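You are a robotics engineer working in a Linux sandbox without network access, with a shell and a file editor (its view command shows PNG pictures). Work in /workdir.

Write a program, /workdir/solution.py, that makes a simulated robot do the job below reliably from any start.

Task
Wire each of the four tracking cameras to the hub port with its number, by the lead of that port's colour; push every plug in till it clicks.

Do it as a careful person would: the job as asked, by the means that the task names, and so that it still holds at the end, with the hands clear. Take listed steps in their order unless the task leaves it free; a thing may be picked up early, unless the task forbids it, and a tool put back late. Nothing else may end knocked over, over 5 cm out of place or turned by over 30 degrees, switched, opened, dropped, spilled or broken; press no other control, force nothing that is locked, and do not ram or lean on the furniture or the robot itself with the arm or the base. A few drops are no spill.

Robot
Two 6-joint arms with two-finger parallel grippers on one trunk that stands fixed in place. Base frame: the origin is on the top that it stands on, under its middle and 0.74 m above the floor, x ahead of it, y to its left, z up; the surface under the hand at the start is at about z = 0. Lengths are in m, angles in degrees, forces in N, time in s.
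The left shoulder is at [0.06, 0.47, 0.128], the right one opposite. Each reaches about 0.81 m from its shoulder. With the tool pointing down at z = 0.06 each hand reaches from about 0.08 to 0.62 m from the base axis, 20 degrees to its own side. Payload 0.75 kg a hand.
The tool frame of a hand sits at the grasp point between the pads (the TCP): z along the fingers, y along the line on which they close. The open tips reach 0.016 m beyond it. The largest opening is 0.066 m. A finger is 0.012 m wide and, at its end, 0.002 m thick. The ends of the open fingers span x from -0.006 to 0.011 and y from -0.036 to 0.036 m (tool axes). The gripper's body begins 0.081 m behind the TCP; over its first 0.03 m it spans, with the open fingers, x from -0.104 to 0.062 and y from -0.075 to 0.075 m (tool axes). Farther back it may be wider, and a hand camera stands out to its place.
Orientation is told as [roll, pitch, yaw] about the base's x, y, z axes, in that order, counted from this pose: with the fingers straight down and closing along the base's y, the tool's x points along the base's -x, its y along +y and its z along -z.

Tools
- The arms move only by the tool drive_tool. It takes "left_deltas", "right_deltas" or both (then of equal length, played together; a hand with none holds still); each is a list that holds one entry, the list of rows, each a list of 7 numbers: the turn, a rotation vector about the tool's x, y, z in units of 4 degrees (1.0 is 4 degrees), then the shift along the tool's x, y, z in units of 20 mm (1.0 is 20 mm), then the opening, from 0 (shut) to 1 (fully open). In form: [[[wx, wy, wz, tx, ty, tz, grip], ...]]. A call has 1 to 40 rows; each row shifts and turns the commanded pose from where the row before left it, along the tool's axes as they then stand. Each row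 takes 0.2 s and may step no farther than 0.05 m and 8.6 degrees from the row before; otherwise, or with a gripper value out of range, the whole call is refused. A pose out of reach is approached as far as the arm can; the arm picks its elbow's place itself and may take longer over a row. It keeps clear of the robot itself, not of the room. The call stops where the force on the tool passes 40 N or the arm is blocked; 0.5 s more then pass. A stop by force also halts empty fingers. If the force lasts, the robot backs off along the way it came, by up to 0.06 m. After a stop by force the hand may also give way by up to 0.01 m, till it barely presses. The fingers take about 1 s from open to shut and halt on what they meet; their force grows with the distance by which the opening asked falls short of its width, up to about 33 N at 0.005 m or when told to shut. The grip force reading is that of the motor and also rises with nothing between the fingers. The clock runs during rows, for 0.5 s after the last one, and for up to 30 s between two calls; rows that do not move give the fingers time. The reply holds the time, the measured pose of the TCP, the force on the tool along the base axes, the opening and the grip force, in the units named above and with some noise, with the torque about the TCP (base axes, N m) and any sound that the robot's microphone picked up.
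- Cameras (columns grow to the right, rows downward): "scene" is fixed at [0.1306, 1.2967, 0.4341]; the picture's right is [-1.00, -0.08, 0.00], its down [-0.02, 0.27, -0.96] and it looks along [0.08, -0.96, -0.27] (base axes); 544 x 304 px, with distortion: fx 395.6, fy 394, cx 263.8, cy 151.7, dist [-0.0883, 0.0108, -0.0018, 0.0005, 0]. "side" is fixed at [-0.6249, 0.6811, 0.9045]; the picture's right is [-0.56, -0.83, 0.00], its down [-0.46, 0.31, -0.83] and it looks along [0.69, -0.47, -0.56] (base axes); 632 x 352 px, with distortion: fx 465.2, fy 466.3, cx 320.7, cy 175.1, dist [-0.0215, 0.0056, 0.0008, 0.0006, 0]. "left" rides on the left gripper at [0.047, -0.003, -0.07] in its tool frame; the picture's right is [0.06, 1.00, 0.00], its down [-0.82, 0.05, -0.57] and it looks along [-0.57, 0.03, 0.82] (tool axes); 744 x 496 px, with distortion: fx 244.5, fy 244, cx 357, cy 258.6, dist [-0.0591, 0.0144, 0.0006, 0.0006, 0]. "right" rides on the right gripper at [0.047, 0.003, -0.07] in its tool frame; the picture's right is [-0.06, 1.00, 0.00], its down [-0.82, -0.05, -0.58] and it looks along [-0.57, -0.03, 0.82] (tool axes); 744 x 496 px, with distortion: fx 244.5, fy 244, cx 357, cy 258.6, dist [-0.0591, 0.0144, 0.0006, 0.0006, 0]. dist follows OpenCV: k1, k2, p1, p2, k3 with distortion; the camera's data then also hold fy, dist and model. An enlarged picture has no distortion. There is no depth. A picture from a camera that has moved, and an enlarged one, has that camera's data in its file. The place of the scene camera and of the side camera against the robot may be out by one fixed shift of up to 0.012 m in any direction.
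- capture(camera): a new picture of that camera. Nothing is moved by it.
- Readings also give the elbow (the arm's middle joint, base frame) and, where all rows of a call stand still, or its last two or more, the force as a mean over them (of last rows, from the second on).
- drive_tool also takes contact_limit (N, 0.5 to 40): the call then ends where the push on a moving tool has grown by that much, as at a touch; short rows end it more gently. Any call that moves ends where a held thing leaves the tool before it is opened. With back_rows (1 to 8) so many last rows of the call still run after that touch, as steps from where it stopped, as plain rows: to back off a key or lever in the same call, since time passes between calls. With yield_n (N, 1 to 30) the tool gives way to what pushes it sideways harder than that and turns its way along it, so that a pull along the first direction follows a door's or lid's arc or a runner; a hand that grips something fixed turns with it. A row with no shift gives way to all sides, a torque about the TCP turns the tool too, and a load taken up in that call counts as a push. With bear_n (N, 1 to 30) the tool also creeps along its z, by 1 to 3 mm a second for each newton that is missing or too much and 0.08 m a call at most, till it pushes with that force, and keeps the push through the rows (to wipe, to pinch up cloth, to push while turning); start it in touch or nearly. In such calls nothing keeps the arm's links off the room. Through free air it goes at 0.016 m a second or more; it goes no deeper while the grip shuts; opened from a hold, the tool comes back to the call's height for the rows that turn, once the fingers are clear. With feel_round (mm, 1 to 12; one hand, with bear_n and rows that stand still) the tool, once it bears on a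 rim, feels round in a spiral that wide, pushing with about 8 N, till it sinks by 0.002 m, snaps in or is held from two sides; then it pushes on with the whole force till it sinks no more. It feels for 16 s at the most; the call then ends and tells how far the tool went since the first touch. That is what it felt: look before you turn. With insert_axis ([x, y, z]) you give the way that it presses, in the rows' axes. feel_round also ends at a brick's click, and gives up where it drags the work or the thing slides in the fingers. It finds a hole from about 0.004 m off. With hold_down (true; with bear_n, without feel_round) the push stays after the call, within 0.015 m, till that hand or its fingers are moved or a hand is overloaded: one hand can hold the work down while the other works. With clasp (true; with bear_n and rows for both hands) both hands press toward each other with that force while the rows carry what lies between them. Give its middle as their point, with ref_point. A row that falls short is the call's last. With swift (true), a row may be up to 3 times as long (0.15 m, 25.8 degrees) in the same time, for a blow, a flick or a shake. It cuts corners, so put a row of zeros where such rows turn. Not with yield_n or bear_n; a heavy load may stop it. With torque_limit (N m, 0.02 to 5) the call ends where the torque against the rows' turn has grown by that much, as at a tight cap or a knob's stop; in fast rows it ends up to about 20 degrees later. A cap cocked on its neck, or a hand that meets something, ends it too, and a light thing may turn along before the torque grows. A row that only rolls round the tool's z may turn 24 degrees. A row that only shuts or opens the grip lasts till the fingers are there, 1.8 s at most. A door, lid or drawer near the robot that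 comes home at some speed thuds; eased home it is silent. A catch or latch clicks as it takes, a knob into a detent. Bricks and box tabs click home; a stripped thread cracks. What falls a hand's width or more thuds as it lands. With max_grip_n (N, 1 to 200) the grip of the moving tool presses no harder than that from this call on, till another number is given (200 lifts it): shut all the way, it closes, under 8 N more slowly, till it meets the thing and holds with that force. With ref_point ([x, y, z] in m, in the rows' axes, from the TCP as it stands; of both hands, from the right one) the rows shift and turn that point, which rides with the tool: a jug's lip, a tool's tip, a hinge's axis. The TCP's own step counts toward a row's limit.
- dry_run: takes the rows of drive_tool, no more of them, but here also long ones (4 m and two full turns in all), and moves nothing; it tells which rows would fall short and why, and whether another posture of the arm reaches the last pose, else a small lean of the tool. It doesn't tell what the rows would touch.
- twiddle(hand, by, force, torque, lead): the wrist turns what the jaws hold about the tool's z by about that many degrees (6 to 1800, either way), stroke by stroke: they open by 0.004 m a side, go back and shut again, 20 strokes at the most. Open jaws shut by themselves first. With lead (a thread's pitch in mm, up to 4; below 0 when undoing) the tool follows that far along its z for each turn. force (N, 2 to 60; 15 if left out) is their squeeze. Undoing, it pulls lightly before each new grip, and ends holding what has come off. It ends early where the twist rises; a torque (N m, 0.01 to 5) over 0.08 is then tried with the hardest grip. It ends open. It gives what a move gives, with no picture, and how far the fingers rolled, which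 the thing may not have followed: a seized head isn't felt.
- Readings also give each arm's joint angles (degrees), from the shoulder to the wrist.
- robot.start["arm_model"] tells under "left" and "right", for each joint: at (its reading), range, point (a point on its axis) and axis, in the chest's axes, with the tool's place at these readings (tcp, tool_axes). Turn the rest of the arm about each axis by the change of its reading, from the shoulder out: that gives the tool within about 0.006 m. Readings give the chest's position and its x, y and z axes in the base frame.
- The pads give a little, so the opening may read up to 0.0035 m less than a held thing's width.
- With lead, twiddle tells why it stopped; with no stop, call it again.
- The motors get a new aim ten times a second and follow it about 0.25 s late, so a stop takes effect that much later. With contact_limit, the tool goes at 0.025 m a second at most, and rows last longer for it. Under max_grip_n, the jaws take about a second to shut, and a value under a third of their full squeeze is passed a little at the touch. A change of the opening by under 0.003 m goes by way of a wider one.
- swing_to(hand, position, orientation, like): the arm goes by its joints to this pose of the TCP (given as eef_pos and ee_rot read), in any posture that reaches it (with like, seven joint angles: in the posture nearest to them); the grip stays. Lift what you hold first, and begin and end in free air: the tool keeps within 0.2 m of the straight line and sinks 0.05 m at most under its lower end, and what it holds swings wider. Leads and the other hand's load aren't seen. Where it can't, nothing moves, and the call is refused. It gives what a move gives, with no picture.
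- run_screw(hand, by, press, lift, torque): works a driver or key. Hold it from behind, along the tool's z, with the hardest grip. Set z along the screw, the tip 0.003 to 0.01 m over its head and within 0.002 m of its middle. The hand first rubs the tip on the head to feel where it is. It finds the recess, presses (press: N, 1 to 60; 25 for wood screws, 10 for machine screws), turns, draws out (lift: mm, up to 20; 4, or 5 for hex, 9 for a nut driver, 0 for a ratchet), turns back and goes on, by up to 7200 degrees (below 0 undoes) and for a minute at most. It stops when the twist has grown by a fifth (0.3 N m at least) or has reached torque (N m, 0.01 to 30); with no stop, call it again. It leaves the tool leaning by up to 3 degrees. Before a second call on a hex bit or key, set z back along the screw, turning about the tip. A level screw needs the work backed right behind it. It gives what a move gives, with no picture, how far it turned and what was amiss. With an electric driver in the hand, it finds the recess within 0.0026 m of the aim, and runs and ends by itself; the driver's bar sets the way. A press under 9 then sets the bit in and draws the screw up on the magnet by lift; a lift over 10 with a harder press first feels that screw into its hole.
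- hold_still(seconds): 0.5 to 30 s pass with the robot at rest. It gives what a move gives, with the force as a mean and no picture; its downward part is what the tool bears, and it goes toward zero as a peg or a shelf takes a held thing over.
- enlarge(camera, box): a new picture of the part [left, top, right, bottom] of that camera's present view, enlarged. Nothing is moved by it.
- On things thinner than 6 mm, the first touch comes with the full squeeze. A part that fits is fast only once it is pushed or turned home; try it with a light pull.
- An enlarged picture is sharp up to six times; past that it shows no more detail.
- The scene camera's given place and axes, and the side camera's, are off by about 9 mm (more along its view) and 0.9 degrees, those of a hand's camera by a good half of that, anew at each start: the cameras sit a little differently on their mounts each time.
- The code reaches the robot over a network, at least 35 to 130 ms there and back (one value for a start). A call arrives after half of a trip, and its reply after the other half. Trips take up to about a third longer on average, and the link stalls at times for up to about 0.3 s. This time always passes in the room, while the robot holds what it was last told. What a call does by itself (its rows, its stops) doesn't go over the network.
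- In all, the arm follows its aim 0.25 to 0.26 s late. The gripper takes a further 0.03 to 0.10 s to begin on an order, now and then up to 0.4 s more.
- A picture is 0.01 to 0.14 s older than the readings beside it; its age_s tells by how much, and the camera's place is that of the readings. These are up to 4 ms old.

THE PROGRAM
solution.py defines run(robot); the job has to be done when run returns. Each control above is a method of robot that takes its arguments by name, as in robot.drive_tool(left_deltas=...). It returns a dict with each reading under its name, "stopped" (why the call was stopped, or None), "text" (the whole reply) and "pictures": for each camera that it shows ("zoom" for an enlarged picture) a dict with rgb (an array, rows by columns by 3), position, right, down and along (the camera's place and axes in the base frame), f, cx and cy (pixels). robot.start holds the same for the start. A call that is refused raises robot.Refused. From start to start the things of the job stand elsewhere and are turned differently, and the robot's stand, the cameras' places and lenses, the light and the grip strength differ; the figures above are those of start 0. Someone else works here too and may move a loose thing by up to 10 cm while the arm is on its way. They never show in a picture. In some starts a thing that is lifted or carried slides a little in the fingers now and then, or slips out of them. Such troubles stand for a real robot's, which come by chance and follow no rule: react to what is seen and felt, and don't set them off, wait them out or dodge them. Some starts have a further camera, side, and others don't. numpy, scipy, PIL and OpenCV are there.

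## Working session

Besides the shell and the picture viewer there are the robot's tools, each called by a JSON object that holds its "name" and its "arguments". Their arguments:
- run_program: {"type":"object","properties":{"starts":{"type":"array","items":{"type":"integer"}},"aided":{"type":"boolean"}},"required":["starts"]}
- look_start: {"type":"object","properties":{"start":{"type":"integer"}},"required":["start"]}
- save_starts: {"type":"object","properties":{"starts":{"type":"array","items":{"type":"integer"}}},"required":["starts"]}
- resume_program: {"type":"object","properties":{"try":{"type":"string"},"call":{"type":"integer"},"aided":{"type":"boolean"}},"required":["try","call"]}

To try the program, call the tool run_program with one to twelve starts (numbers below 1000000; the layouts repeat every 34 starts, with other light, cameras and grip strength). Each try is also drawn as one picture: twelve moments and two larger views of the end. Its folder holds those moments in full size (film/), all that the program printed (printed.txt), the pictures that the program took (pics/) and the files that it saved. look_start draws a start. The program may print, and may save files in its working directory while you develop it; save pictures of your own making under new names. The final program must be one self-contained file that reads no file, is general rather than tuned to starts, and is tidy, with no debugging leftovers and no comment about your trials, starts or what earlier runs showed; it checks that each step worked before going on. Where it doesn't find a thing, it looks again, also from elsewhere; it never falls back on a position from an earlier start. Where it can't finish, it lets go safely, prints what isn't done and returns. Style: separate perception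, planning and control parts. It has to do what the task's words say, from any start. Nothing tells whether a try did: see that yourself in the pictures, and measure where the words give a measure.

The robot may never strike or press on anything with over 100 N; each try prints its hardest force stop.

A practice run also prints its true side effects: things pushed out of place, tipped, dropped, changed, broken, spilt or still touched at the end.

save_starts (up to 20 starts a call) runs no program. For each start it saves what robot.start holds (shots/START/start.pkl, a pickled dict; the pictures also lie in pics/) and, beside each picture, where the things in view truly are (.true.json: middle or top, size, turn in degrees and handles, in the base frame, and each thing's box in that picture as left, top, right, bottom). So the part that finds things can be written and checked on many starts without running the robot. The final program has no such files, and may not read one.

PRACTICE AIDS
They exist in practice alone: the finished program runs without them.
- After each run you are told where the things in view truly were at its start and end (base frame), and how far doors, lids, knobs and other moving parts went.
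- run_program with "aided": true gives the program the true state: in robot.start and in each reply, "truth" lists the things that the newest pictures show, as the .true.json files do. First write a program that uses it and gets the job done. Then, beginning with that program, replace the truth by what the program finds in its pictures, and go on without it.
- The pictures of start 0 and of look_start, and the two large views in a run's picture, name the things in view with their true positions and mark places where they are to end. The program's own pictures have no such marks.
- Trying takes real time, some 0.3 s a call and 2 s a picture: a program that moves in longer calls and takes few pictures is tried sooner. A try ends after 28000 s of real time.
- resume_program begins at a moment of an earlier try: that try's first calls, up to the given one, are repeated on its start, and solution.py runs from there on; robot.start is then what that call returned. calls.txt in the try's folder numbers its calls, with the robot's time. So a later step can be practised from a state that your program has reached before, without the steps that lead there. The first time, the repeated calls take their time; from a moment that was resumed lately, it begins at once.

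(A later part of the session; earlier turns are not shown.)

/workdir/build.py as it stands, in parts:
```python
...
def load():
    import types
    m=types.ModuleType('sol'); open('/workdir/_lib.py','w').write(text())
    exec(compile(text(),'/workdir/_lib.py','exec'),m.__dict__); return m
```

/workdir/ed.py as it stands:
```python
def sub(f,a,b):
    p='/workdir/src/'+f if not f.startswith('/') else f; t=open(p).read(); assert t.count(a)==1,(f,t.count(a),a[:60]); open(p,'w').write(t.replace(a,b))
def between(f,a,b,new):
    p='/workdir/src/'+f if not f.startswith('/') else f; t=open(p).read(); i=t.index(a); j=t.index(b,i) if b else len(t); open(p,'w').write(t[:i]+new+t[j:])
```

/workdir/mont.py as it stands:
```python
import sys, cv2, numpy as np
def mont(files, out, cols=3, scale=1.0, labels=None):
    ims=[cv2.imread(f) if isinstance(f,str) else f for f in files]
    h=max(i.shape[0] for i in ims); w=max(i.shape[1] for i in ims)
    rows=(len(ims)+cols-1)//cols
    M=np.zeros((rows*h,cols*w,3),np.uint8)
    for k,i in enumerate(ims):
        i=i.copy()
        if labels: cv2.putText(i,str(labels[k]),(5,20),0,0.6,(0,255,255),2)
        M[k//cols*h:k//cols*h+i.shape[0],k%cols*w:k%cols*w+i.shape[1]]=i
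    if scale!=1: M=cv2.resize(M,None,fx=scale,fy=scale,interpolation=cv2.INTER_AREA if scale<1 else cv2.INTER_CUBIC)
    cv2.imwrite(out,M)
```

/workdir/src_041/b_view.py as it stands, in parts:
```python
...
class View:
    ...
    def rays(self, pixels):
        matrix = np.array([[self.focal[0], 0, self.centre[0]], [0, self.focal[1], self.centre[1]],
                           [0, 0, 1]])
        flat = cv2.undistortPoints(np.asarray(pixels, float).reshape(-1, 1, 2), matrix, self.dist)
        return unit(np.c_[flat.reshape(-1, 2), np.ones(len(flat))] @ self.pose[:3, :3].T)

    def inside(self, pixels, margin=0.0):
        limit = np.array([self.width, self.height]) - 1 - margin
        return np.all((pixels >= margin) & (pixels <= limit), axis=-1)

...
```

View /workdir/v/a.png

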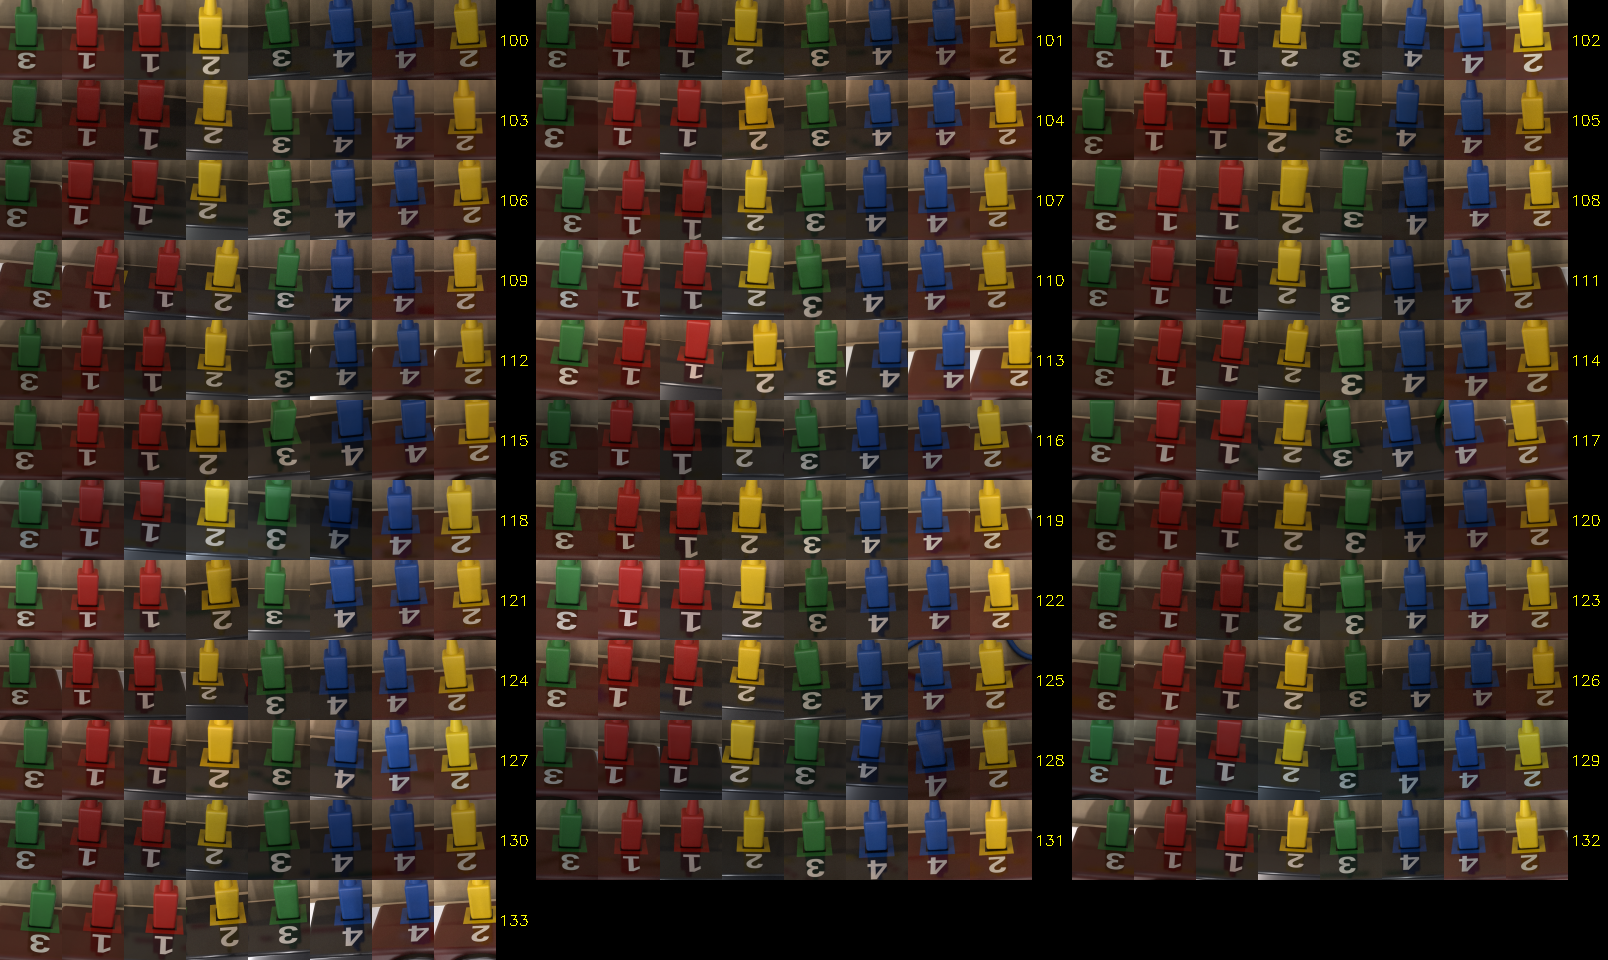

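```bash
cd /workdir && cat src/b_view.py src/c_socket.py src/e_finger.py
```

```text
# ======================================================================== perception

TABLE_TINT = np.array([1.19, 1.0, 0.786])
# Hue range and least saturation of each lead, once the picture is white balanced.
HUES = {"red": (-18, 15, 0.40), "yellow": (37, 60, 0.50), "green": (72, 165, 0.17),
        "blue": (200, 250, 0.25)}
# The direction in RGB in which each socket frame differs from the dark face round it.
FRAME_TINTS = {"red": (0.90, -0.30, -0.30), "yellow": (0.35, 0.60, -0.72),
               "green": (-0.55, 0.80, -0.25), "blue": (-0.62, -0.10, 0.78)}


def white_balance(picture):
    """Channel gains that give the table, which fills the top of a hand picture, its known tint."""
    rgb = picture["rgb"]
    seen = np.median(rgb[:rgb.shape[0] // 4].reshape(-1, 3), axis=0) + 1.0
    return np.clip(TABLE_TINT * seen[1] / seen, 0.8, 1.25)


class View:
    """A white balanced picture with the geometry of its camera."""

    def __init__(self, picture, gains):
        self.rgb = picture["rgb"].astype(np.float32) * np.float32(gains / 255.0)
        self.height, self.width = self.rgb.shape[:2]
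        self.focal = np.array([picture["f"], picture.get("fy", picture["f"])], float)
        self.centre = np.array([picture["cx"], picture["cy"]], float)
        self.dist = np.array(picture.get("dist", np.zeros(5)), float)
        u, _, v = np.linalg.svd(np.array([picture["right"], picture["down"], picture["along"]]).T)
        self.place(pose(picture["position"], u @ v))
        self._hsv = None
        self._members = {}

    def place(self, camera):
        self.pose, self.eye = camera, camera[:3, 3]

    def project(self, points):
        """Pixels of base frame points; those far off the optical axis go outside the picture."""
        local = (np.asarray(points, float) - self.eye) @ self.pose[:3, :3]
        depth = np.maximum(local[..., 2], 1e-4)
        x, y = local[..., 0] / depth, local[..., 1] / depth
        r2 = np.minimum(x * x + y * y, 5.0)
        k1, k2, p1, p2, k3 = self.dist
        gain = 1 + r2 * (k1 + r2 * (k2 + r2 * k3))
        bent = np.stack([x * gain + 2 * p1 * x * y + p2 * (r2 + 2 * x * x),
                         y * gain + 2 * p2 * x * y + p1 * (r2 + 2 * y * y)], axis=-1)
        return np.where(x[..., None] ** 2 + y[..., None] ** 2 < 5.0,
                        bent * self.focal + self.centre, -1000.0)

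    def rays(self, pixels):
        matrix = np.array([[self.focal[0], 0, self.centre[0]], [0, self.focal[1], self.centre[1]],
                           [0, 0, 1]])
        flat = cv2.undistortPoints(np.asarray(pixels, float).reshape(-1, 1, 2), matrix, self.dist)
        return unit(np.c_[flat.reshape(-1, 2), np.ones(len(flat))] @ self.pose[:3, :3].T)

    def inside(self, pixels, margin=0.0):
        limit = np.array([self.width, self.height]) - 1 - margin
        return np.all((pixels >= margin) & (pixels <= limit), axis=-1)

    def pixels_per_metre(self, point):
        return self.focal[0] / max((point - self.eye) @ self.pose[:3, 2], 0.02)

    def hsv(self):
        if self._hsv is None:
            self._hsv = cv2.cvtColor(cv2.GaussianBlur(self.rgb, (0, 0), 0.8), cv2.COLOR_RGB2HSV)
        return self._hsv

    def member(self, colour):
        """How surely each pixel has a lead's colour, from 0 to 1."""
        if colour not in self._members:
            low, high, least = HUES[colour]
            hue, saturation, value = cv2.split(self.hsv())
            off = np.abs(wrap(hue - (low + high) / 2)) - (high - low) / 2
            self._members[colour] = (np.clip(0.5 - off / 5, 0, 1)
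                                     * np.clip(0.5 + (saturation - least) / 0.1, 0, 1)
                                     * np.clip((saturation * value - 0.015) / 0.025, 0, 1)
                                     ).astype(np.float32)
        return self._members[colour]


def sample(image, pixels):
    """Bilinear samples of an image at a two dimensional array of pixels; 0 outside it."""
    return cv2.remap(image, np.ascontiguousarray(pixels, np.float32), None, cv2.INTER_LINEAR)


# ------------------------------------------------------------------------ fitting edges

PROFILE_STEP = 0.5


def profiles(image, pixels, normals, reach, spread):
    """The image along each normal, averaged across it; also the offsets sampled."""
    offsets = np.arange(-reach - 4, reach + 4.01, PROFILE_STEP)
    along = pixels[:, None] + offsets[None, :, None] * normals[:, None]
    across = normals[:, None, ::-1] * (1, -1)
    lines = [sample(image, along + k * spread * across) for k in (-1, -0.5, 0, 0.5, 1)]
    return np.mean(lines, axis=0), offsets


def slope(lines):
    """The change of each profile from one pixel before to one pixel after."""
    return np.roll(lines, -2, axis=1) - np.roll(lines, 2, axis=1)


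def peaks(response, offsets, reach, choice=None):
    """Place (to a part of a pixel) and height of the best peak of each row within reach."""
    rows = np.arange(len(response))
    crest = (response >= np.roll(response, 1, axis=1)) & (response >= np.roll(response, -1, axis=1))
    merit = (response if choice is None else choice) * crest * (np.abs(offsets) <= reach)
    best = np.clip(np.argmax(merit * (1 - 0.3 * (offsets / reach) ** 2), axis=1), 2,
                   len(offsets) - 3)
    before, at, after = (response[rows, best + k] for k in (-2, 0, 2))
    part = np.clip((after - before) / np.maximum(2 * at - before - after, 1e-6), -1, 1)
    return offsets[best] + part * PROFILE_STEP, np.maximum(merit[rows, best], 0)


def outward_normals(view, points, tangents, outwards):
    """Pixels of edge points and their picture normals, turned to the side of `outwards`."""
    pixels = view.project(points)
    normals = unit(view.project(points + 1e-4 * tangents) - pixels)[:, ::-1] * (1, -1)
    side = np.sum((view.project(points + 1e-4 * outwards) - pixels) * normals, axis=1)
    return pixels, normals * np.where(side < 0, -1.0, 1.0)[:, None]


def solve_pose(view, current, points, targets, normals, weights, prior, sigma, slack):
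    """The pose that puts model points on their edges, with a robust loss and a prior.

    `sigma` holds the prior's spread along and about its own axes; `slack` is the pixel error
    beyond which an edge point is taken for an outlier. Returns the pose and the pixel errors.
    """
    def moved(matrix, step):
        return matrix @ pose(step[:3], turn_matrix(step[3:]))

    def errors(matrix):
        return np.sum((view.project(apply(matrix, points)) - targets) * normals, axis=1)

    probes = np.diag([1e-5] * 3 + [0.02] * 3)
    stiffness = 1 / np.asarray(sigma, float)
    for width in (4 * slack, 2 * slack, slack, slack):
        error = errors(current)
        jacobian = np.stack([(errors(moved(current, p)) - error) / p.sum() for p in probes], axis=1)
        trust = np.sqrt(weights) / (1 + (error / width) ** 2) / slack
        off = inverse(prior) @ current
        off = np.r_[off[:3, 3], turn_vector(off[:3, :3])]
        step = np.linalg.lstsq(np.vstack([jacobian * trust[:, None], np.diag(stiffness)]),
                               -np.r_[error * trust, off * stiffness], rcond=None)[0]
        current = moved(current, step)
    return current, errors(current)


# ------------------------------------------------------------------------ sockets

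def socket_edges(count=9):
    """Points on a socket's print: place, tangent, outward direction, rectangle and side."""
    rows = []
    for ring, size in enumerate((FRAME_OUTER, FRAME_INNER, RIM)):
        for side, (y, z) in enumerate(((1, 0), (-1, 0), (0, 1), (0, -1))):
            for s in np.linspace(-0.8, 0.8, count):
                place = (0, (y + s * abs(z)) * size[0] / 2, (z + s * abs(y)) * size[1] / 2)
                rows.append((*place, 0, abs(z), abs(y), 0, y, z, ring, side))
    rows = np.array(rows)
    return rows[:, :3], rows[:, 3:6], rows[:, 6:9], rows[:, 9].astype(int), rows[:, 10].astype(int)


def fit_socket(view, colour, guess, sigma, reach=0.002, hidden=None):
    """Refine a socket's pose. Returns it with the share of each rectangle's sides that was seen.

    `hidden` tells which base frame points something in the hand covers.
    """
    points, tangents, outwards, ring, side = socket_edges()
    tint = view.rgb @ np.float32(FRAME_TINTS[colour])
    light = view.rgb.mean(axis=2)
    scale = view.pixels_per_metre(guess[:3, 3])
    current, good = guess, np.zeros(len(points), bool)
    for span in (reach, reach / 2, 0.0007, 0.0005):
        span = max(span * scale, 1.5)
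        turn = current[:3, :3].T
        world = apply(current, points)
        pixels, normals = outward_normals(view, world, tangents @ turn, outwards @ turn)
        spread = max(0.0007 * scale, 0.7)
        lines, offsets = profiles(tint, pixels, normals, span, spread)
        response = slope(lines) * np.where(ring == 0, -1, 1)[:, None]
        lines, _ = profiles(light, pixels, normals, span, spread)
        gap = int(np.clip(0.0006 * scale, 1.5, 4) / PROFILE_STEP)
        ridge = lines - (np.roll(lines, gap, axis=1) + np.roll(lines, -gap, axis=1)) / 2
        response[ring == 2] = ridge[ring == 2]
        found, strength = peaks(response, offsets, span)
        usable = view.inside(pixels, span + 4) & (strength > 0.008) & ((ring < 2) | (scale > 2500))
        if hidden is not None:
            usable &= ~hidden(world)
        if usable.sum() < 8:
            return current, np.zeros((3, 4))
        weights = usable * np.clip(strength / 0.03, 0, 1)
        slack = max(0.5, span / 6)
        current, error = solve_pose(view, current, points, pixels + found[:, None] * normals,
                                    normals, weights, guess, sigma, slack)
        good = usable & (np.abs(error) < max(0.6, 0.00017 * scale))
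    seen = [[good[(ring == r) & (side == s)].mean() for s in range(4)] for r in range(3)]
    return current, np.array(seen)


def likely_sockets(view, colour, guess, hidden=None):
    """The three poses near `guess`, and turned like it, at which a frame stands out best."""
    points, _, outwards, ring, _ = socket_edges()
    points, inwards = points[ring < 2], (outwards * np.where(ring == 0, -1, 1)[:, None])[ring < 2]
    tint = view.rgb @ np.float32(FRAME_TINTS[colour])
    across = np.arange(-0.0105, 0.0106, 0.0007)
    shifts = np.array(list(itertools.product((-0.006, 0, 0.006), across, across)))
    places = points + shifts[:, None]
    on, off = (sample(tint, view.project(apply(guess, places + step * inwards)))
               for step in (0.0007, -0.0007))
    contrast = np.clip(on - off, -0.03, 0.03)
    if hidden is not None:
        contrast *= ~hidden(apply(guess, places.reshape(-1, 3))).reshape(on.shape)
    return [guess @ pose(shift) for shift in shifts[np.argsort(-contrast.sum(axis=1))[:3]]]


def measure_socket(view, colour, guess, hidden):
    """The pose of a socket of known turn, near `guess` and partly hidden by the hand; or None."""
    fits = [fit_socket(view, colour, start, [0.004] * 3 + [0.5] * 3, 0.0012, hidden)
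            for start in (guess, *likely_sockets(view, colour, guess, hidden))]
    socket, seen = max(fits, key=lambda fit: fit[1].sum())
    if seen[:, :2].sum() < 0.5 or seen[:, 2:].sum() < 1.5:
        return None
    if min(seen[:2].sum(axis=0)[:2]) < 1:
        # Too little is seen to tell its distance, so that stays as it was.
        ray = socket[:3, 3] - view.eye
        way = guess[:3, 0]
        socket = shifted(socket, ray * ((guess - socket)[:3, 3] @ way) / (ray @ way))
    return socket


def frame_response(tint, step):
    """How well a coloured frame, upright and of the right size, is centred at each map cell."""
    outer, inner = FRAME_OUTER / 2 / step, FRAME_INNER / 2 / step
    middle, band = (outer + inner) / 2, (outer - inner).mean()
    thin = max(1, int(round(band / 2)))
    contrasts = []
    for axis in (0, 1):
        length = int(inner[1 - axis]) * 2 - 1
        strip = cv2.blur(tint, (thin, length) if axis == 0 else (length, thin))
        for sign in (-1, 1):
            on, out, within = (np.roll(strip, sign * int(round(d)), axis=1 - axis) for d in
                               (middle[axis], middle[axis] + band, middle[axis] - band))
            contrasts += [on - out, on - within]
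    contrasts = np.sort(contrasts, axis=0)
    return (contrasts[0] + contrasts[1]) / 2


def search_sockets(view, colour, faces, width, height, count):
    """Likely poses of sockets of a colour on the given trial faces, best first."""
    step = 0.001
    y, z = np.meshgrid(np.arange(-width, width, step), np.arange(-height, height, step))
    cells = np.stack([np.zeros_like(y), y, z], axis=-1)
    tint = view.rgb @ np.float32(FRAME_TINTS[colour])
    if view.pixels_per_metre(faces[0][:3, 3]) > 2 / step:
        tint = cv2.GaussianBlur(tint, (0, 0), 1.5)
    finds = []
    for face in faces:
        pixels = view.project(apply(face, cells))
        response = frame_response(sample(tint, pixels), step) * view.inside(pixels)
        tops = (response > 0.012) & (response >= cv2.dilate(response, np.ones((15, 15))))
        finds += [(response[i, j], face @ pose(cells[i, j])) for i, j in np.argwhere(tops)]
    best = []
    for _, found in sorted(finds, key=lambda find: -find[0]):
        ray = unit(found[:3, 3] - view.eye)
        if len(best) < count and all(ray @ unit(b[:3, 3] - view.eye) < 0.9992 for b in best):
            best.append(found)
    return best


def frame_colour(view, socket):
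    """The lead colour that a socket's frame has against its own dark middle, or None."""
    points, _, _, ring, _ = socket_edges()
    band = (points[ring == 0] + points[ring == 1]) / 2
    on, within = (np.median(sample(view.rgb, view.project(apply(socket, p))[None])[0], axis=0)
                  for p in (band, 0.45 * points[ring == 2]))
    own = np.maximum(on - 0.7 * within, 1e-3)
    hue, saturation, _ = cv2.cvtColor(np.float32([[own]]), cv2.COLOR_RGB2HSV)[0, 0]
    for colour, (low, high, _) in HUES.items():
        if saturation > 0.25 and abs(wrap(hue - (low + high) / 2)) < (high - low) / 2 + 7:
            return colour
    return None


def find_sockets(view, faces, width, height, colours=COLOURS):
    """The sockets that a picture shows clearly near the trial faces, as (colour, pose)."""
    finds = []
    for colour in colours:
        for guess in search_sockets(view, colour, faces, width, height, 5):
            socket, seen = fit_socket(view, colour, guess, [0.03] * 3 + [4] * 3)
            if seen[:2].mean() > 0.75 and frame_colour(view, socket) == colour:
                finds.append((colour, socket))
    return finds


# ------------------------------------------------------------------------ fingertips

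# Three edges of the +y finger as its camera sees them, in tool axes with the jaws shut:
# start, end and the direction away from the finger.
FINGER_EDGES = np.array([
    [(0.0069, 0.0, 0.0171), (-0.0013, 0.0, 0.0166), (0, -1, 0)],
    [(-0.0027, 0.0001, 0.0150), (-0.0096, 0.0019, -0.0035), (0, -1, 0)],
    [(0.0077, 0.0025, 0.0159), (0.0086, 0.0168, 0.0005), (1, 0, 0)]])


def finger_edges(opening, count=10):
    rows = []
    for side, (start, end, away) in itertools.product((-1, 1), FINGER_EDGES):
        points = np.linspace(start, end, count) + (0, opening / 2, 0)
        rows.append(np.c_[points, np.tile(np.r_[unit(end - start), away], (count, 1))]
                    * np.tile((1, side, 1), 3))
    rows = np.vstack(rows)
    return rows[:, :3], rows[:, 3:6], rows[:, 6:]


def fit_fingers(view, tool, opening):
    """Where a picture shows the tool, which the readings put at `tool`; also the share seen."""
    points, tangents, outwards = finger_edges(opening)
    light = np.log(view.rgb.mean(axis=2) + 0.05)
    turn = tool[:3, :3].T
    _, normals = outward_normals(view, apply(tool, points), tangents @ turn, outwards @ turn)
    scale = view.pixels_per_metre(tool[:3, 3])
    shifts = np.array(list(itertools.product(np.arange(-0.012, 0.0121, 0.001), repeat=3)))
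    pixels = view.project(apply(tool, points) + shifts[:, None])
    rise = sample(light, pixels + 0.0009 * scale * normals) - sample(
        light, pixels - 0.0009 * scale * normals)
    current = guess = shifted(tool, shifts[np.argmax(np.clip(rise, -0.5, 0.5).sum(axis=1))])
    for span in (0.0015 * scale, 0.0008 * scale):
        pixels, normals = outward_normals(view, apply(current, points), tangents @ turn,
                                          outwards @ turn)
        lines, offsets = profiles(view.rgb.mean(axis=2), pixels, normals, span, 1.0)
        found, strength = peaks(slope(lines), offsets, span)
        current, error = solve_pose(view, current, points, pixels + found[:, None] * normals,
                                    normals, np.clip(strength / 0.08, 0, 1), guess,
                                    [0.003] * 3 + [0.3] * 3, 0.7)
    return current, np.mean((np.abs(error) < 0.0004 * scale) & (strength > 0.02))


def hidden_by_hand(view, tool, plug):
    """A test of which points a held plug and the fingers beside it cover."""
    to_plug = inverse(plug)
    eye = apply(to_plug, view.eye)
    tip = np.array([NOSE - TIP[0] / 2, 0, 0])
    edge = FINGER_EDGES[1, :2] + (0, BODY[1] / 2 - 0.0008, 0)
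    fingers = np.array([side * np.cross(*(apply(tool, edge * (1, side, 1)) - view.eye))
                        for side in (-1, 1)])
    fingers *= np.sign(fingers[0] @ (view.eye - tool[:3, 3]))

    def hidden(points):
        local = apply(to_plug, points)
        return (behind_box(eye, local, BODY / 2 + 0.0006)
                | behind_box(eye - tip, local - tip, TIP / 2 + 0.0003)
                | np.any((points - view.eye) @ fingers.T > 0, axis=1))

    return hidden
```

```bash
cd /workdir && python3 - <<'EOF'
import glob,cv2,json
from mont import mont
d='runs/042_start112'
fs=[f[:-5]+'.png' for f in sorted(glob.glob(d+'/pics/*_zoom.json'),key=lambda f:int(f.split('/')[-1].split('_')[0])) if json.load(open(f))['f']>800]
print([f.split('/')[-1][:3] for f in fs])
mont([cv2.resize(cv2.imread(f),(744,496)) for f in fs[:8]],'v/a.png',4,0.5,[f.split('/')[-1] for f in fs[:8]])
EOF
```

```text
['416', '418', '420', '422', '425', '427', '429', '432', '445', '447', '449', '451', '454', '456', '458', '460']
```

View /workdir/v/a.png

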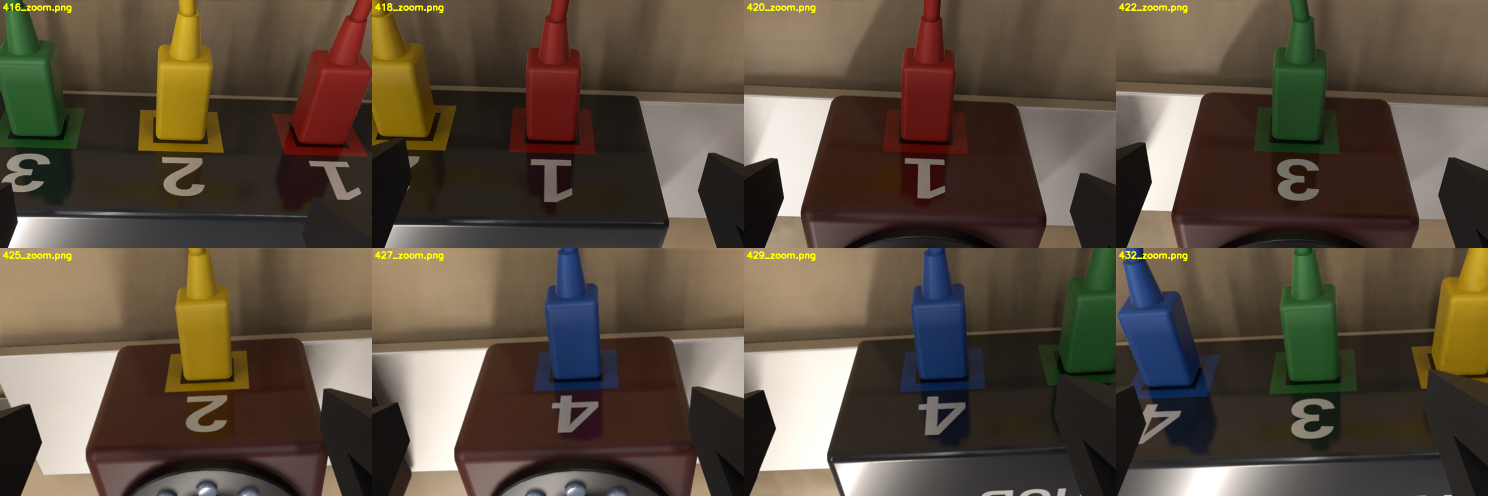

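```bash
cd /workdir && python3 - <<'EOF'
from ed import *
between('b_view.py','    def rays(','    def inside(','')
EOF
python3 mk.py && diff solution_041.py solution.py; awk 'length>100' solution.py | wc -l
```

```text
138,143d137
<     def rays(self, pixels):
<         matrix = np.array([[self.focal[0], 0, self.centre[0]], [0, self.focal[1], self.centre[1]],
<                            [0, 0, 1]])
<         flat = cv2.undistortPoints(np.asarray(pixels, float).reshape(-1, 1, 2), matrix, self.dist)
<         return unit(np.c_[flat.reshape(-1, 2), np.ones(len(flat))] @ self.pose[:3, :3].T)
< 
0
```

{"name": "run_program", "arguments": {"starts": [3401,3403,3405,3406,3408,3415,3417,3419,3424,3425,3426,3429]}}

```text
start 3401: the program ran to its end; ended at 514 s after 426 calls; force stops 1, the hardest at 40 N; side effects: none; picture: runs/044_start3401/film.png
truly, at the start (base frame, m): blue lead middle [0.194, -0.16, 0.005]; blue plug middle [0.191, 0.158, 0.008], turned -10.0 degrees; blue plug middle [0.243, -0.477, 0.008], turned -169.0 degrees; red lead middle [0.149, -0.022, 0.003]; red plug middle [0.124, 0.296, 0.008], turned 3.0 degrees; red plug middle [0.166, -0.34, 0.008], turned -177.0 degrees; green lead middle [0.3, 0.088, 0.003]; green plug middle [0.293, 0.409, 0.008], turned 1.0 degrees; green plug middle [0.309, -0.233, 0.008], turned -179.0 degrees; yellow lead middle [0.359, -0.059, 0.003]; yellow plug middle [0.366, 0.263, 0.008], turned -1.0 degrees; yellow plug middle [0.351, -0.38, 0.008], turned 179.0 degrees
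truly, at the end (base frame, m): blue lead middle [0.197, -0.176, 0.014]; blue plug middle [0.361, -0.105, 0.035], turned -89.0 degrees; blue plug middle [0.361, -0.245, 0.034], turned -89.0 degrees; red lead middle [0.199, 0.11, 0.014]; red plug middle [0.361, 0.185, 0.034], turned -90.0 degrees; red plug middle [0.361, 0.045, 0.034], turned -90.0 degrees; green lead middle [0.221, 0.138, 0.012]; green plug middle [0.362, 0.315, 0.034], turned -90.0 degrees; green plug middle [0.361, -0.055, 0.034], turned -90.0 degrees; yellow lead middle [0.218, -0.186, 0.013]; yellow plug middle [0.361, -0.005, 0.034], turned -90.0 degrees; yellow plug middle [0.361, -0.375, 0.034], turned -90.0 degrees

start 3403: the program ran to its end; ended at 577 s after 469 calls; force stops 0; side effects: none; picture: runs/044_start3403/film.png
truly, at the start (base frame, m): blue lead middle [0.05, 0.012, 0.003]; blue plug middle [0.0, 0.329, 0.008], turned 9.0 degrees; blue plug middle [0.099, -0.306, 0.008], turned -171.0 degrees; red lead middle [0.124, 0.011, 0.003]; red plug middle [0.107, 0.332, 0.008], turned 3.0 degrees; red plug middle [0.144, -0.309, 0.008], turned -177.0 degrees; green lead middle [0.271, 0.135, 0.003]; green plug middle [0.241, 0.454, 0.008], turned 6.0 degrees; green plug middle [0.304, -0.186, 0.008], turned -174.0 degrees; yellow lead middle [0.245, -0.066, 0.003]; yellow plug middle [0.22, 0.253, 0.008], turned 9.0 degrees; yellow plug middle [0.243, -0.387, 0.008], turned 179.0 degrees
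truly, at the end (base frame, m): blue lead middle [0.147, -0.076, 0.014]; blue plug middle [0.311, -0.005, 0.035], turned -92.0 degrees; blue plug middle [0.311, -0.145, 0.034], turned -90.0 degrees; red lead middle [0.165, 0.192, 0.015]; red plug middle [0.311, 0.285, 0.034], turned -90.0 degrees; red plug middle [0.311, 0.145, 0.034], turned -89.0 degrees; green lead middle [0.169, 0.216, 0.015]; green plug middle [0.311, 0.415, 0.034], turned -90.0 degrees; green plug middle [0.311, 0.045, 0.034], turned -90.0 degrees; yellow lead middle [0.167, -0.088, 0.013]; yellow plug middle [0.311, 0.095, 0.034], turned -90.0 degrees; yellow plug middle [0.311, -0.275, 0.034], turned -90.0 degrees

start 3405: the program ran to its end; ended at 530 s after 408 calls; force stops 1, the hardest at 40 N; side effects: none; picture: runs/044_start3405/film.png
truly, at the start (base frame, m): blue lead middle [0.282, -0.133, 0.004]; blue plug middle [0.286, 0.184, 0.008], turned 5.0 degrees; blue plug middle [0.273, -0.453, 0.008], turned 178.0 degrees; red lead middle [0.199, 0.01, 0.003]; red plug middle [0.203, 0.332, 0.008], turned -1.0 degrees; red plug middle [0.197, -0.311, 0.008], turned 179.0 degrees; green lead middle [0.315, 0.16, 0.005]; green plug middle [0.321, 0.479, 0.008], turned 0.0 degrees; green plug middle [0.363, -0.151, 0.008], turned -156.0 degrees; yellow lead middle [0.351, -0.059, 0.003]; yellow plug middle [0.389, 0.26, 0.008], turned -7.0 degrees; yellow plug middle [0.312, -0.378, 0.008], turned 173.0 degrees
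truly, at the end (base frame, m): blue lead middle [0.252, -0.096, 0.014]; blue plug middle [0.411, -0.055, 0.035], turned -90.0 degrees; blue plug middle [0.411, -0.195, 0.035], turned -90.0 degrees; red lead middle [0.325, 0.074, 0.021]; red plug middle [0.411, 0.235, 0.034], turned -90.0 degrees; red plug middle [0.411, 0.095, 0.034], turned -90.0 degrees; green lead middle [0.286, 0.147, 0.012]; green plug middle [0.411, 0.365, 0.034], turned -90.0 degrees; green plug middle [0.411, -0.006, 0.034], turned -88.0 degrees; yellow lead middle [0.272, -0.138, 0.012]; yellow plug middle [0.411, 0.045, 0.034], turned -91.0 degrees; yellow plug middle [0.411, -0.325, 0.034], turned -90.0 degrees

start 3406: the program ran to its end; ended at 584 s after 437 calls; force stops 0; side effects: none; picture: runs/044_start3406/film.png
truly, at the start (base frame, m): blue lead middle [0.252, -0.047, 0.003]; blue plug middle [0.24, 0.274, 0.008], turned 2.0 degrees; blue plug middle [0.264, -0.368, 0.008], turned -178.0 degrees; red lead middle [0.379, 0.22, 0.004]; red plug middle [0.407, 0.54, 0.008], turned -5.0 degrees; red plug middle [0.38, -0.097, 0.008], turned -172.0 degrees; green lead middle [0.343, -0.036, 0.003]; green plug middle [0.341, 0.282, 0.008], turned -4.0 degrees; green plug middle [0.352, -0.356, 0.008], turned -178.0 degrees; yellow lead middle [0.408, 0.101, 0.003]; yellow plug middle [0.447, 0.421, 0.008], turned -7.0 degrees; yellow plug middle [0.366, -0.217, 0.008], turned 169.0 degrees
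truly, at the end (base frame, m): blue lead middle [0.297, -0.08, 0.014]; blue plug middle [0.461, -0.005, 0.034], turned -91.0 degrees; blue plug middle [0.461, -0.145, 0.034], turned -89.0 degrees; red lead middle [0.378, 0.197, 0.017]; red plug middle [0.461, 0.285, 0.034], turned -91.0 degrees; red plug middle [0.461, 0.145, 0.034], turned -89.0 degrees; green lead middle [0.319, 0.229, 0.013]; green plug middle [0.461, 0.415, 0.034], turned -90.0 degrees; green plug middle [0.461, 0.045, 0.035], turned -90.0 degrees; yellow lead middle [0.319, -0.082, 0.013]; yellow plug middle [0.461, 0.095, 0.034], turned -90.0 degrees; yellow plug middle [0.461, -0.275, 0.034], turned -89.0 degrees

start 3408: the program ran to its end; ended at 569 s after 429 calls; force stops 1, the hardest at 40 N; side effects: none; picture: runs/044_start3408/film.png
truly, at the start (base frame, m): blue lead middle [0.183, 0.092, 0.003]; blue plug middle [0.207, 0.412, 0.008], turned -4.0 degrees; blue plug middle [0.158, -0.229, 0.008], turned 176.0 degrees; red lead middle [0.396, 0.16, 0.003]; red plug middle [0.38, 0.482, 0.008], turned 3.0 degrees; red plug middle [0.416, -0.16, 0.008], turned -177.0 degrees; green lead middle [0.445, -0.05, 0.003]; green plug middle [0.431, 0.271, 0.008], turned 7.0 degrees; green plug middle [0.453, -0.372, 0.008], turned -178.0 degrees; yellow lead middle [0.417, 0.027, 0.003]; yellow plug middle [0.411, 0.349, 0.008], turned 1.0 degrees; yellow plug middle [0.424, -0.294, 0.008], turned -180.0 degrees
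truly, at the end (base frame, m): blue lead middle [0.297, -0.131, 0.014]; blue plug middle [0.461, -0.055, 0.035], turned -90.0 degrees; blue plug middle [0.461, -0.195, 0.034], turned -90.0 degrees; red lead middle [0.302, 0.161, 0.014]; red plug middle [0.462, 0.235, 0.034], turned -90.0 degrees; red plug middle [0.461, 0.094, 0.034], turned -89.0 degrees; green lead middle [0.322, 0.171, 0.012]; green plug middle [0.461, 0.365, 0.034], turned -90.0 degrees; green plug middle [0.461, -0.005, 0.034], turned -90.0 degrees; yellow lead middle [0.33, -0.111, 0.014]; yellow plug middle [0.461, 0.045, 0.034], turned -91.0 degrees; yellow plug middle [0.461, -0.325, 0.034], turned -90.0 degrees

start 3415: the program ran to its end; ended at 564 s after 430 calls; force stops 0; side effects: none; picture: runs/044_start3415/film.png
truly, at the start (base frame, m): blue lead middle [0.26, -0.052, 0.003]; blue plug middle [0.289, 0.261, 0.008], turned -17.0 degrees; blue plug middle [0.242, -0.368, 0.008], turned 173.0 degrees; red lead middle [0.327, 0.147, 0.003]; red plug middle [0.35, 0.466, 0.008], turned -4.0 degrees; red plug middle [0.301, -0.168, 0.008], turned -177.0 degrees; green lead middle [0.358, 0.043, 0.004]; green plug middle [0.266, 0.336, 0.008], turned 5.0 degrees; green plug middle [0.382, -0.266, 0.008], turned 170.0 degrees; yellow lead middle [0.294, 0.024, 0.005]; yellow plug middle [0.317, 0.34, 0.008], turned 5.0 degrees; yellow plug middle [0.333, -0.281, 0.008], turned -149.0 degrees
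truly, at the end (base frame, m): blue lead middle [0.257, -0.1, 0.014]; blue plug middle [0.411, -0.055, 0.035], turned -90.0 degrees; blue plug middle [0.411, -0.195, 0.034], turned -90.0 degrees; red lead middle [0.264, 0.129, 0.015]; red plug middle [0.411, 0.235, 0.034], turned -90.0 degrees; red plug middle [0.411, 0.094, 0.034], turned -89.0 degrees; green lead middle [0.271, 0.163, 0.013]; green plug middle [0.411, 0.365, 0.034], turned -90.0 degrees; green plug middle [0.411, -0.005, 0.034], turned -90.0 degrees; yellow lead middle [0.271, -0.123, 0.013]; yellow plug middle [0.411, 0.045, 0.034], turned -91.0 degrees; yellow plug middle [0.411, -0.325, 0.034], turned -90.0 degrees

start 3417: the program ran to its end; ended at 796 s after 569 calls; force stops 1, the hardest at 40 N; side effects: none; picture: runs/044_start3417/film.png
truly, at the start (base frame, m): blue lead middle [0.183, -0.035, 0.003]; blue plug middle [0.217, 0.285, 0.008], turned -6.0 degrees; blue plug middle [0.148, -0.355, 0.008], turned 174.0 degrees; red lead middle [0.304, 0.088, 0.003]; red plug middle [0.258, 0.406, 0.008], turned 8.0 degrees; red plug middle [0.352, -0.23, 0.008], turned -172.0 degrees; green lead middle [0.443, 0.101, 0.003]; green plug middle [0.47, 0.421, 0.008], turned -5.0 degrees; green plug middle [0.419, -0.22, 0.008], turned 175.0 degrees; yellow lead middle [0.392, -0.148, 0.003]; yellow plug middle [0.429, 0.171, 0.008], turned -7.0 degrees; yellow plug middle [0.354, -0.467, 0.008], turned 173.0 degrees
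truly, at the end (base frame, m): blue lead middle [0.309, -0.128, 0.016]; blue plug middle [0.461, -0.105, 0.034], turned -90.0 degrees; blue plug middle [0.461, -0.245, 0.034], turned -90.0 degrees; red lead middle [0.307, 0.082, 0.015]; red plug middle [0.461, 0.185, 0.034], turned -90.0 degrees; red plug middle [0.461, 0.045, 0.034], turned -90.0 degrees; green lead middle [0.331, 0.097, 0.013]; green plug middle [0.461, 0.315, 0.035], turned -90.0 degrees; green plug middle [0.461, -0.055, 0.034], turned -90.0 degrees; yellow lead middle [0.324, -0.17, 0.014]; yellow plug middle [0.461, -0.005, 0.034], turned -90.0 degrees; yellow plug middle [0.461, -0.375, 0.034], turned -90.0 degrees

start 3419: the program ran to its end; ended at 648 s after 510 calls; force stops 0; side effects: none; picture: runs/044_start3419/film.png
truly, at the start (base frame, m): blue lead middle [0.182, -0.049, 0.011]; blue plug middle [0.198, 0.265, 0.009], turned -77.0 degrees; blue plug middle [0.152, -0.361, 0.009], turned -3.0 degrees; red lead middle [0.182, 0.079, 0.003]; red plug middle [0.177, 0.397, 0.008], turned -7.0 degrees; red plug middle [0.184, -0.24, 0.008], turned 174.0 degrees; green lead middle [0.334, 0.17, 0.003]; green plug middle [0.303, 0.487, 0.008], turned 6.0 degrees; green plug middle [0.351, -0.149, 0.008], turned -177.0 degrees; yellow lead middle [0.307, -0.098, 0.004]; yellow plug middle [0.321, 0.223, 0.008], turned 3.0 degrees; yellow plug middle [0.28, -0.417, 0.008], turned 175.0 degrees
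truly, at the end (base frame, m): blue lead middle [0.199, -0.145, 0.017]; blue plug middle [0.361, -0.055, 0.035], turned 90.0 degrees; blue plug middle [0.361, -0.195, 0.034], turned 90.0 degrees; red lead middle [0.205, 0.135, 0.013]; red plug middle [0.361, 0.235, 0.034], turned -90.0 degrees; red plug middle [0.361, 0.095, 0.035], turned -90.0 degrees; green lead middle [0.22, 0.185, 0.013]; green plug middle [0.361, 0.365, 0.034], turned -90.0 degrees; green plug middle [0.361, -0.005, 0.034], turned -90.0 degrees; yellow lead middle [0.218, -0.143, 0.013]; yellow plug middle [0.361, 0.045, 0.034], turned -90.0 degrees; yellow plug middle [0.361, -0.325, 0.034], turned -90.0 degrees

start 3424: the program ran to its end; ended at 600 s after 470 calls; force stops 0; side effects: none; picture: runs/044_start3424/film.png
truly, at the start (base frame, m): blue lead middle [0.243, -0.146, 0.003]; blue plug middle [0.263, 0.171, 0.008], turned 5.0 degrees; blue plug middle [0.174, -0.457, 0.008], turned 172.0 degrees; red lead middle [0.135, 0.075, 0.003]; red plug middle [0.181, 0.393, 0.008], turned -8.0 degrees; red plug middle [0.093, -0.244, 0.008], turned 172.0 degrees; green lead middle [0.217, -0.051, 0.004]; green plug middle [0.2, 0.266, 0.008], turned 2.0 degrees; green plug middle [0.259, -0.364, 0.008], turned -166.0 degrees; yellow lead middle [0.301, 0.008, 0.003]; yellow plug middle [0.313, 0.329, 0.008], turned -1.0 degrees; yellow plug middle [0.283, -0.312, 0.008], turned 177.0 degrees
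truly, at the end (base frame, m): blue lead middle [0.222, -0.064, 0.014]; blue plug middle [0.361, -0.055, 0.034], turned -90.0 degrees; blue plug middle [0.361, -0.195, 0.034], turned -90.0 degrees; red lead middle [0.202, 0.15, 0.013]; red plug middle [0.361, 0.235, 0.034], turned -90.0 degrees; red plug middle [0.361, 0.095, 0.034], turned -90.0 degrees; green lead middle [0.221, 0.165, 0.017]; green plug middle [0.362, 0.365, 0.034], turned -90.0 degrees; green plug middle [0.361, -0.005, 0.035], turned -90.0 degrees; yellow lead middle [0.233, -0.107, 0.016]; yellow plug middle [0.361, 0.045, 0.034], turned -91.0 degrees; yellow plug middle [0.361, -0.325, 0.034], turned -90.0 degrees

start 3425: the program ran to its end; ended at 515 s after 432 calls; force stops 2, the hardest at 40 N; side effects: none; picture: runs/044_start3425/film.png
truly, at the start (base frame, m): blue lead middle [0.196, 0.054, 0.003]; blue plug middle [0.171, 0.375, 0.008], turned 5.0 degrees; blue plug middle [0.221, -0.266, 0.008], turned -175.0 degrees; red lead middle [0.244, 0.177, 0.003]; red plug middle [0.193, 0.495, 0.008], turned 9.0 degrees; red plug middle [0.298, -0.139, 0.008], turned -171.0 degrees; green lead middle [0.384, 0.215, 0.003]; green plug middle [0.343, 0.533, 0.008], turned 7.0 degrees; green plug middle [0.439, -0.101, 0.008], turned -179.0 degrees; yellow lead middle [0.403, 0.067, 0.004]; yellow plug middle [0.413, 0.382, 0.008], turned 8.0 degrees; yellow plug middle [0.369, -0.249, 0.008], turned 176.0 degrees
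truly, at the end (base frame, m): blue lead middle [0.298, -0.059, 0.015]; blue plug middle [0.461, -0.005, 0.034], turned -90.0 degrees; blue plug middle [0.461, -0.145, 0.034], turned -90.0 degrees; red lead middle [0.299, 0.215, 0.014]; red plug middle [0.461, 0.285, 0.034], turned -90.0 degrees; red plug middle [0.461, 0.145, 0.035], turned -90.0 degrees; green lead middle [0.32, 0.228, 0.012]; green plug middle [0.461, 0.415, 0.034], turned -90.0 degrees; green plug middle [0.461, 0.045, 0.034], turned -90.0 degrees; yellow lead middle [0.318, -0.086, 0.013]; yellow plug middle [0.461, 0.095, 0.034], turned -90.0 degrees; yellow plug middle [0.461, -0.275, 0.034], turned -90.0 degrees

start 3426: the program ran to its end; ended at 996 s after 735 calls; force stops 0; side effects: none; picture: runs/044_start3426/film.png
truly, at the start (base frame, m): blue lead middle [0.091, -0.017, 0.003]; blue plug middle [0.104, 0.304, 0.008], turned -2.0 degrees; blue plug middle [0.078, -0.339, 0.008], turned 178.0 degrees; red lead middle [0.211, 0.177, 0.003]; red plug middle [0.23, 0.498, 0.008], turned -3.0 degrees; red plug middle [0.194, -0.144, 0.008], turned 177.0 degrees; green lead middle [0.31, -0.041, 0.003]; green plug middle [0.325, 0.28, 0.008], turned -3.0 degrees; green plug middle [0.297, -0.362, 0.008], turned 177.0 degrees; yellow lead middle [0.268, 0.068, 0.003]; yellow plug middle [0.289, 0.389, 0.008], turned -4.0 degrees; yellow plug middle [0.245, -0.252, 0.008], turned 176.0 degrees
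truly, at the end (base frame, m): blue lead middle [0.248, 0.004, 0.016]; blue plug middle [0.361, -0.005, 0.034], turned -92.0 degrees; blue plug middle [0.361, -0.145, 0.034], turned -90.0 degrees; red lead middle [0.256, 0.542, -0.011]; red plug middle [0.236, 0.719, -0.188], turned -33.0 degrees; red plug middle [0.362, 0.285, 0.034], turned -90.0 degrees; green lead middle [0.27, 0.201, 0.009]; green plug middle [0.366, 0.483, 0.008], turned -18.0 degrees; green plug middle [0.361, 0.045, 0.035], turned -90.0 degrees; yellow lead middle [0.22, -0.076, 0.011]; yellow plug middle [0.361, 0.095, 0.034], turned -90.0 degrees; yellow plug middle [0.361, -0.275, 0.034], turned -90.0 degrees
Not done: the green lead has 1 of its 2 plugs in.

start 3429: the program ran to its end; ended at 697 s after 503 calls; force stops 0; side effects: none; picture: runs/044_start3429/film.png
truly, at the start (base frame, m): blue lead middle [0.254, -0.123, 0.003]; blue plug middle [0.249, 0.198, 0.008], turned 1.0 degrees; blue plug middle [0.259, -0.445, 0.008], turned -179.0 degrees; red lead middle [0.354, -0.076, 0.005]; red plug middle [0.292, 0.235, 0.008], turned 4.0 degrees; red plug middle [0.407, -0.391, 0.008], turned -180.0 degrees; green lead middle [0.382, 0.11, 0.006]; green plug middle [0.393, 0.429, 0.008], turned -7.0 degrees; green plug middle [0.32, -0.196, 0.008], turned 146.0 degrees; yellow lead middle [0.386, -0.04, 0.006]; yellow plug middle [0.391, 0.28, 0.008], turned -3.0 degrees; yellow plug middle [0.367, -0.359, 0.008], turned 173.0 degrees
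truly, at the end (base frame, m): blue lead middle [0.247, -0.129, 0.014]; blue plug middle [0.411, -0.055, 0.035], turned -89.0 degrees; blue plug middle [0.411, -0.195, 0.034], turned -90.0 degrees; red lead middle [0.311, 0.082, 0.031]; red plug middle [0.411, 0.235, 0.034], turned -90.0 degrees; red plug middle [0.411, 0.094, 0.034], turned -89.0 degrees; green lead middle [0.271, 0.172, 0.013]; green plug middle [0.411, 0.365, 0.034], turned -90.0 degrees; green plug middle [0.411, -0.005, 0.034], turned -90.0 degrees; yellow lead middle [0.277, -0.123, 0.014]; yellow plug middle [0.411, 0.045, 0.034], turned -90.0 degrees; yellow plug middle [0.411, -0.324, 0.034], turned -93.0 degrees
```

View /workdir/runs/044_start3426/film.png

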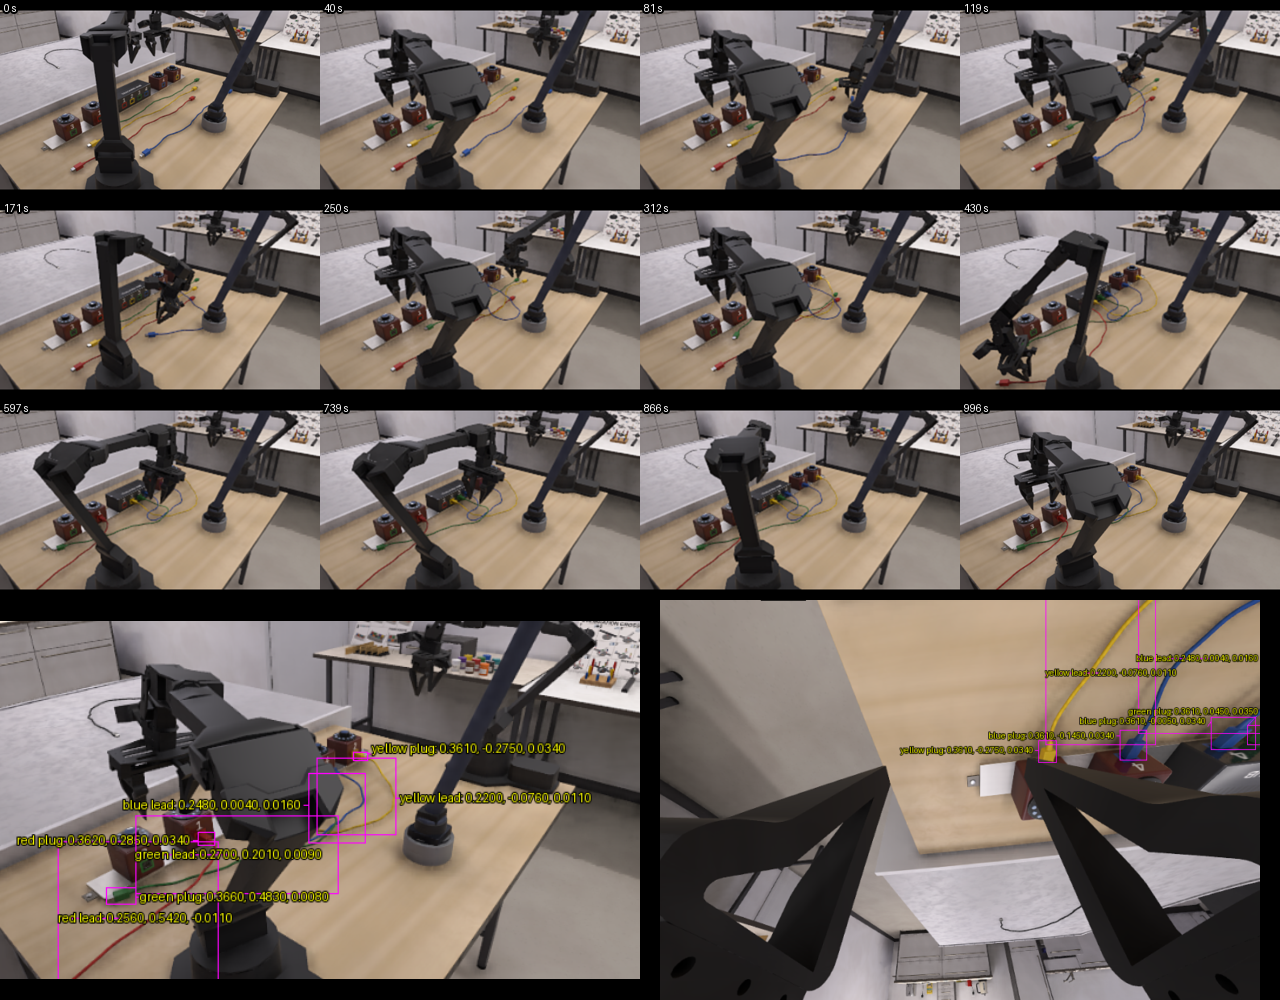

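```bash
cd /workdir && cp solution.py solution_044.py && rm -rf src_044 && cp -r src src_044 && python3 - <<'EOF'
import glob,cv2,json
from mont import mont
d='runs/044_start3426'
fs=[f[:-5]+'.png' for f in sorted(glob.glob(d+'/pics/*_zoom.json'),key=lambda f:int(f.split('/')[-1].split('_')[0])) if json.load(open(f))['f']>800]
print([(f.split('/')[-1][:3],round(json.load(open(f[:-4]+'.json'))['position'][1],2)) for f in fs])
mont([cv2.resize(cv2.imread(f),(744,496)) for f in fs],'v/a.png',7,0.32,[f.split('/')[-1] for f in fs])
print(len(glob.glob(d+'/pics/*.png')))
EOF
```

```text
[('776', 0.0), ('778', 0.05), ('780', 0.1), ('782', 0.15), ('784', 0.28), ('787', -0.28), ('789', -0.14)]
263
```

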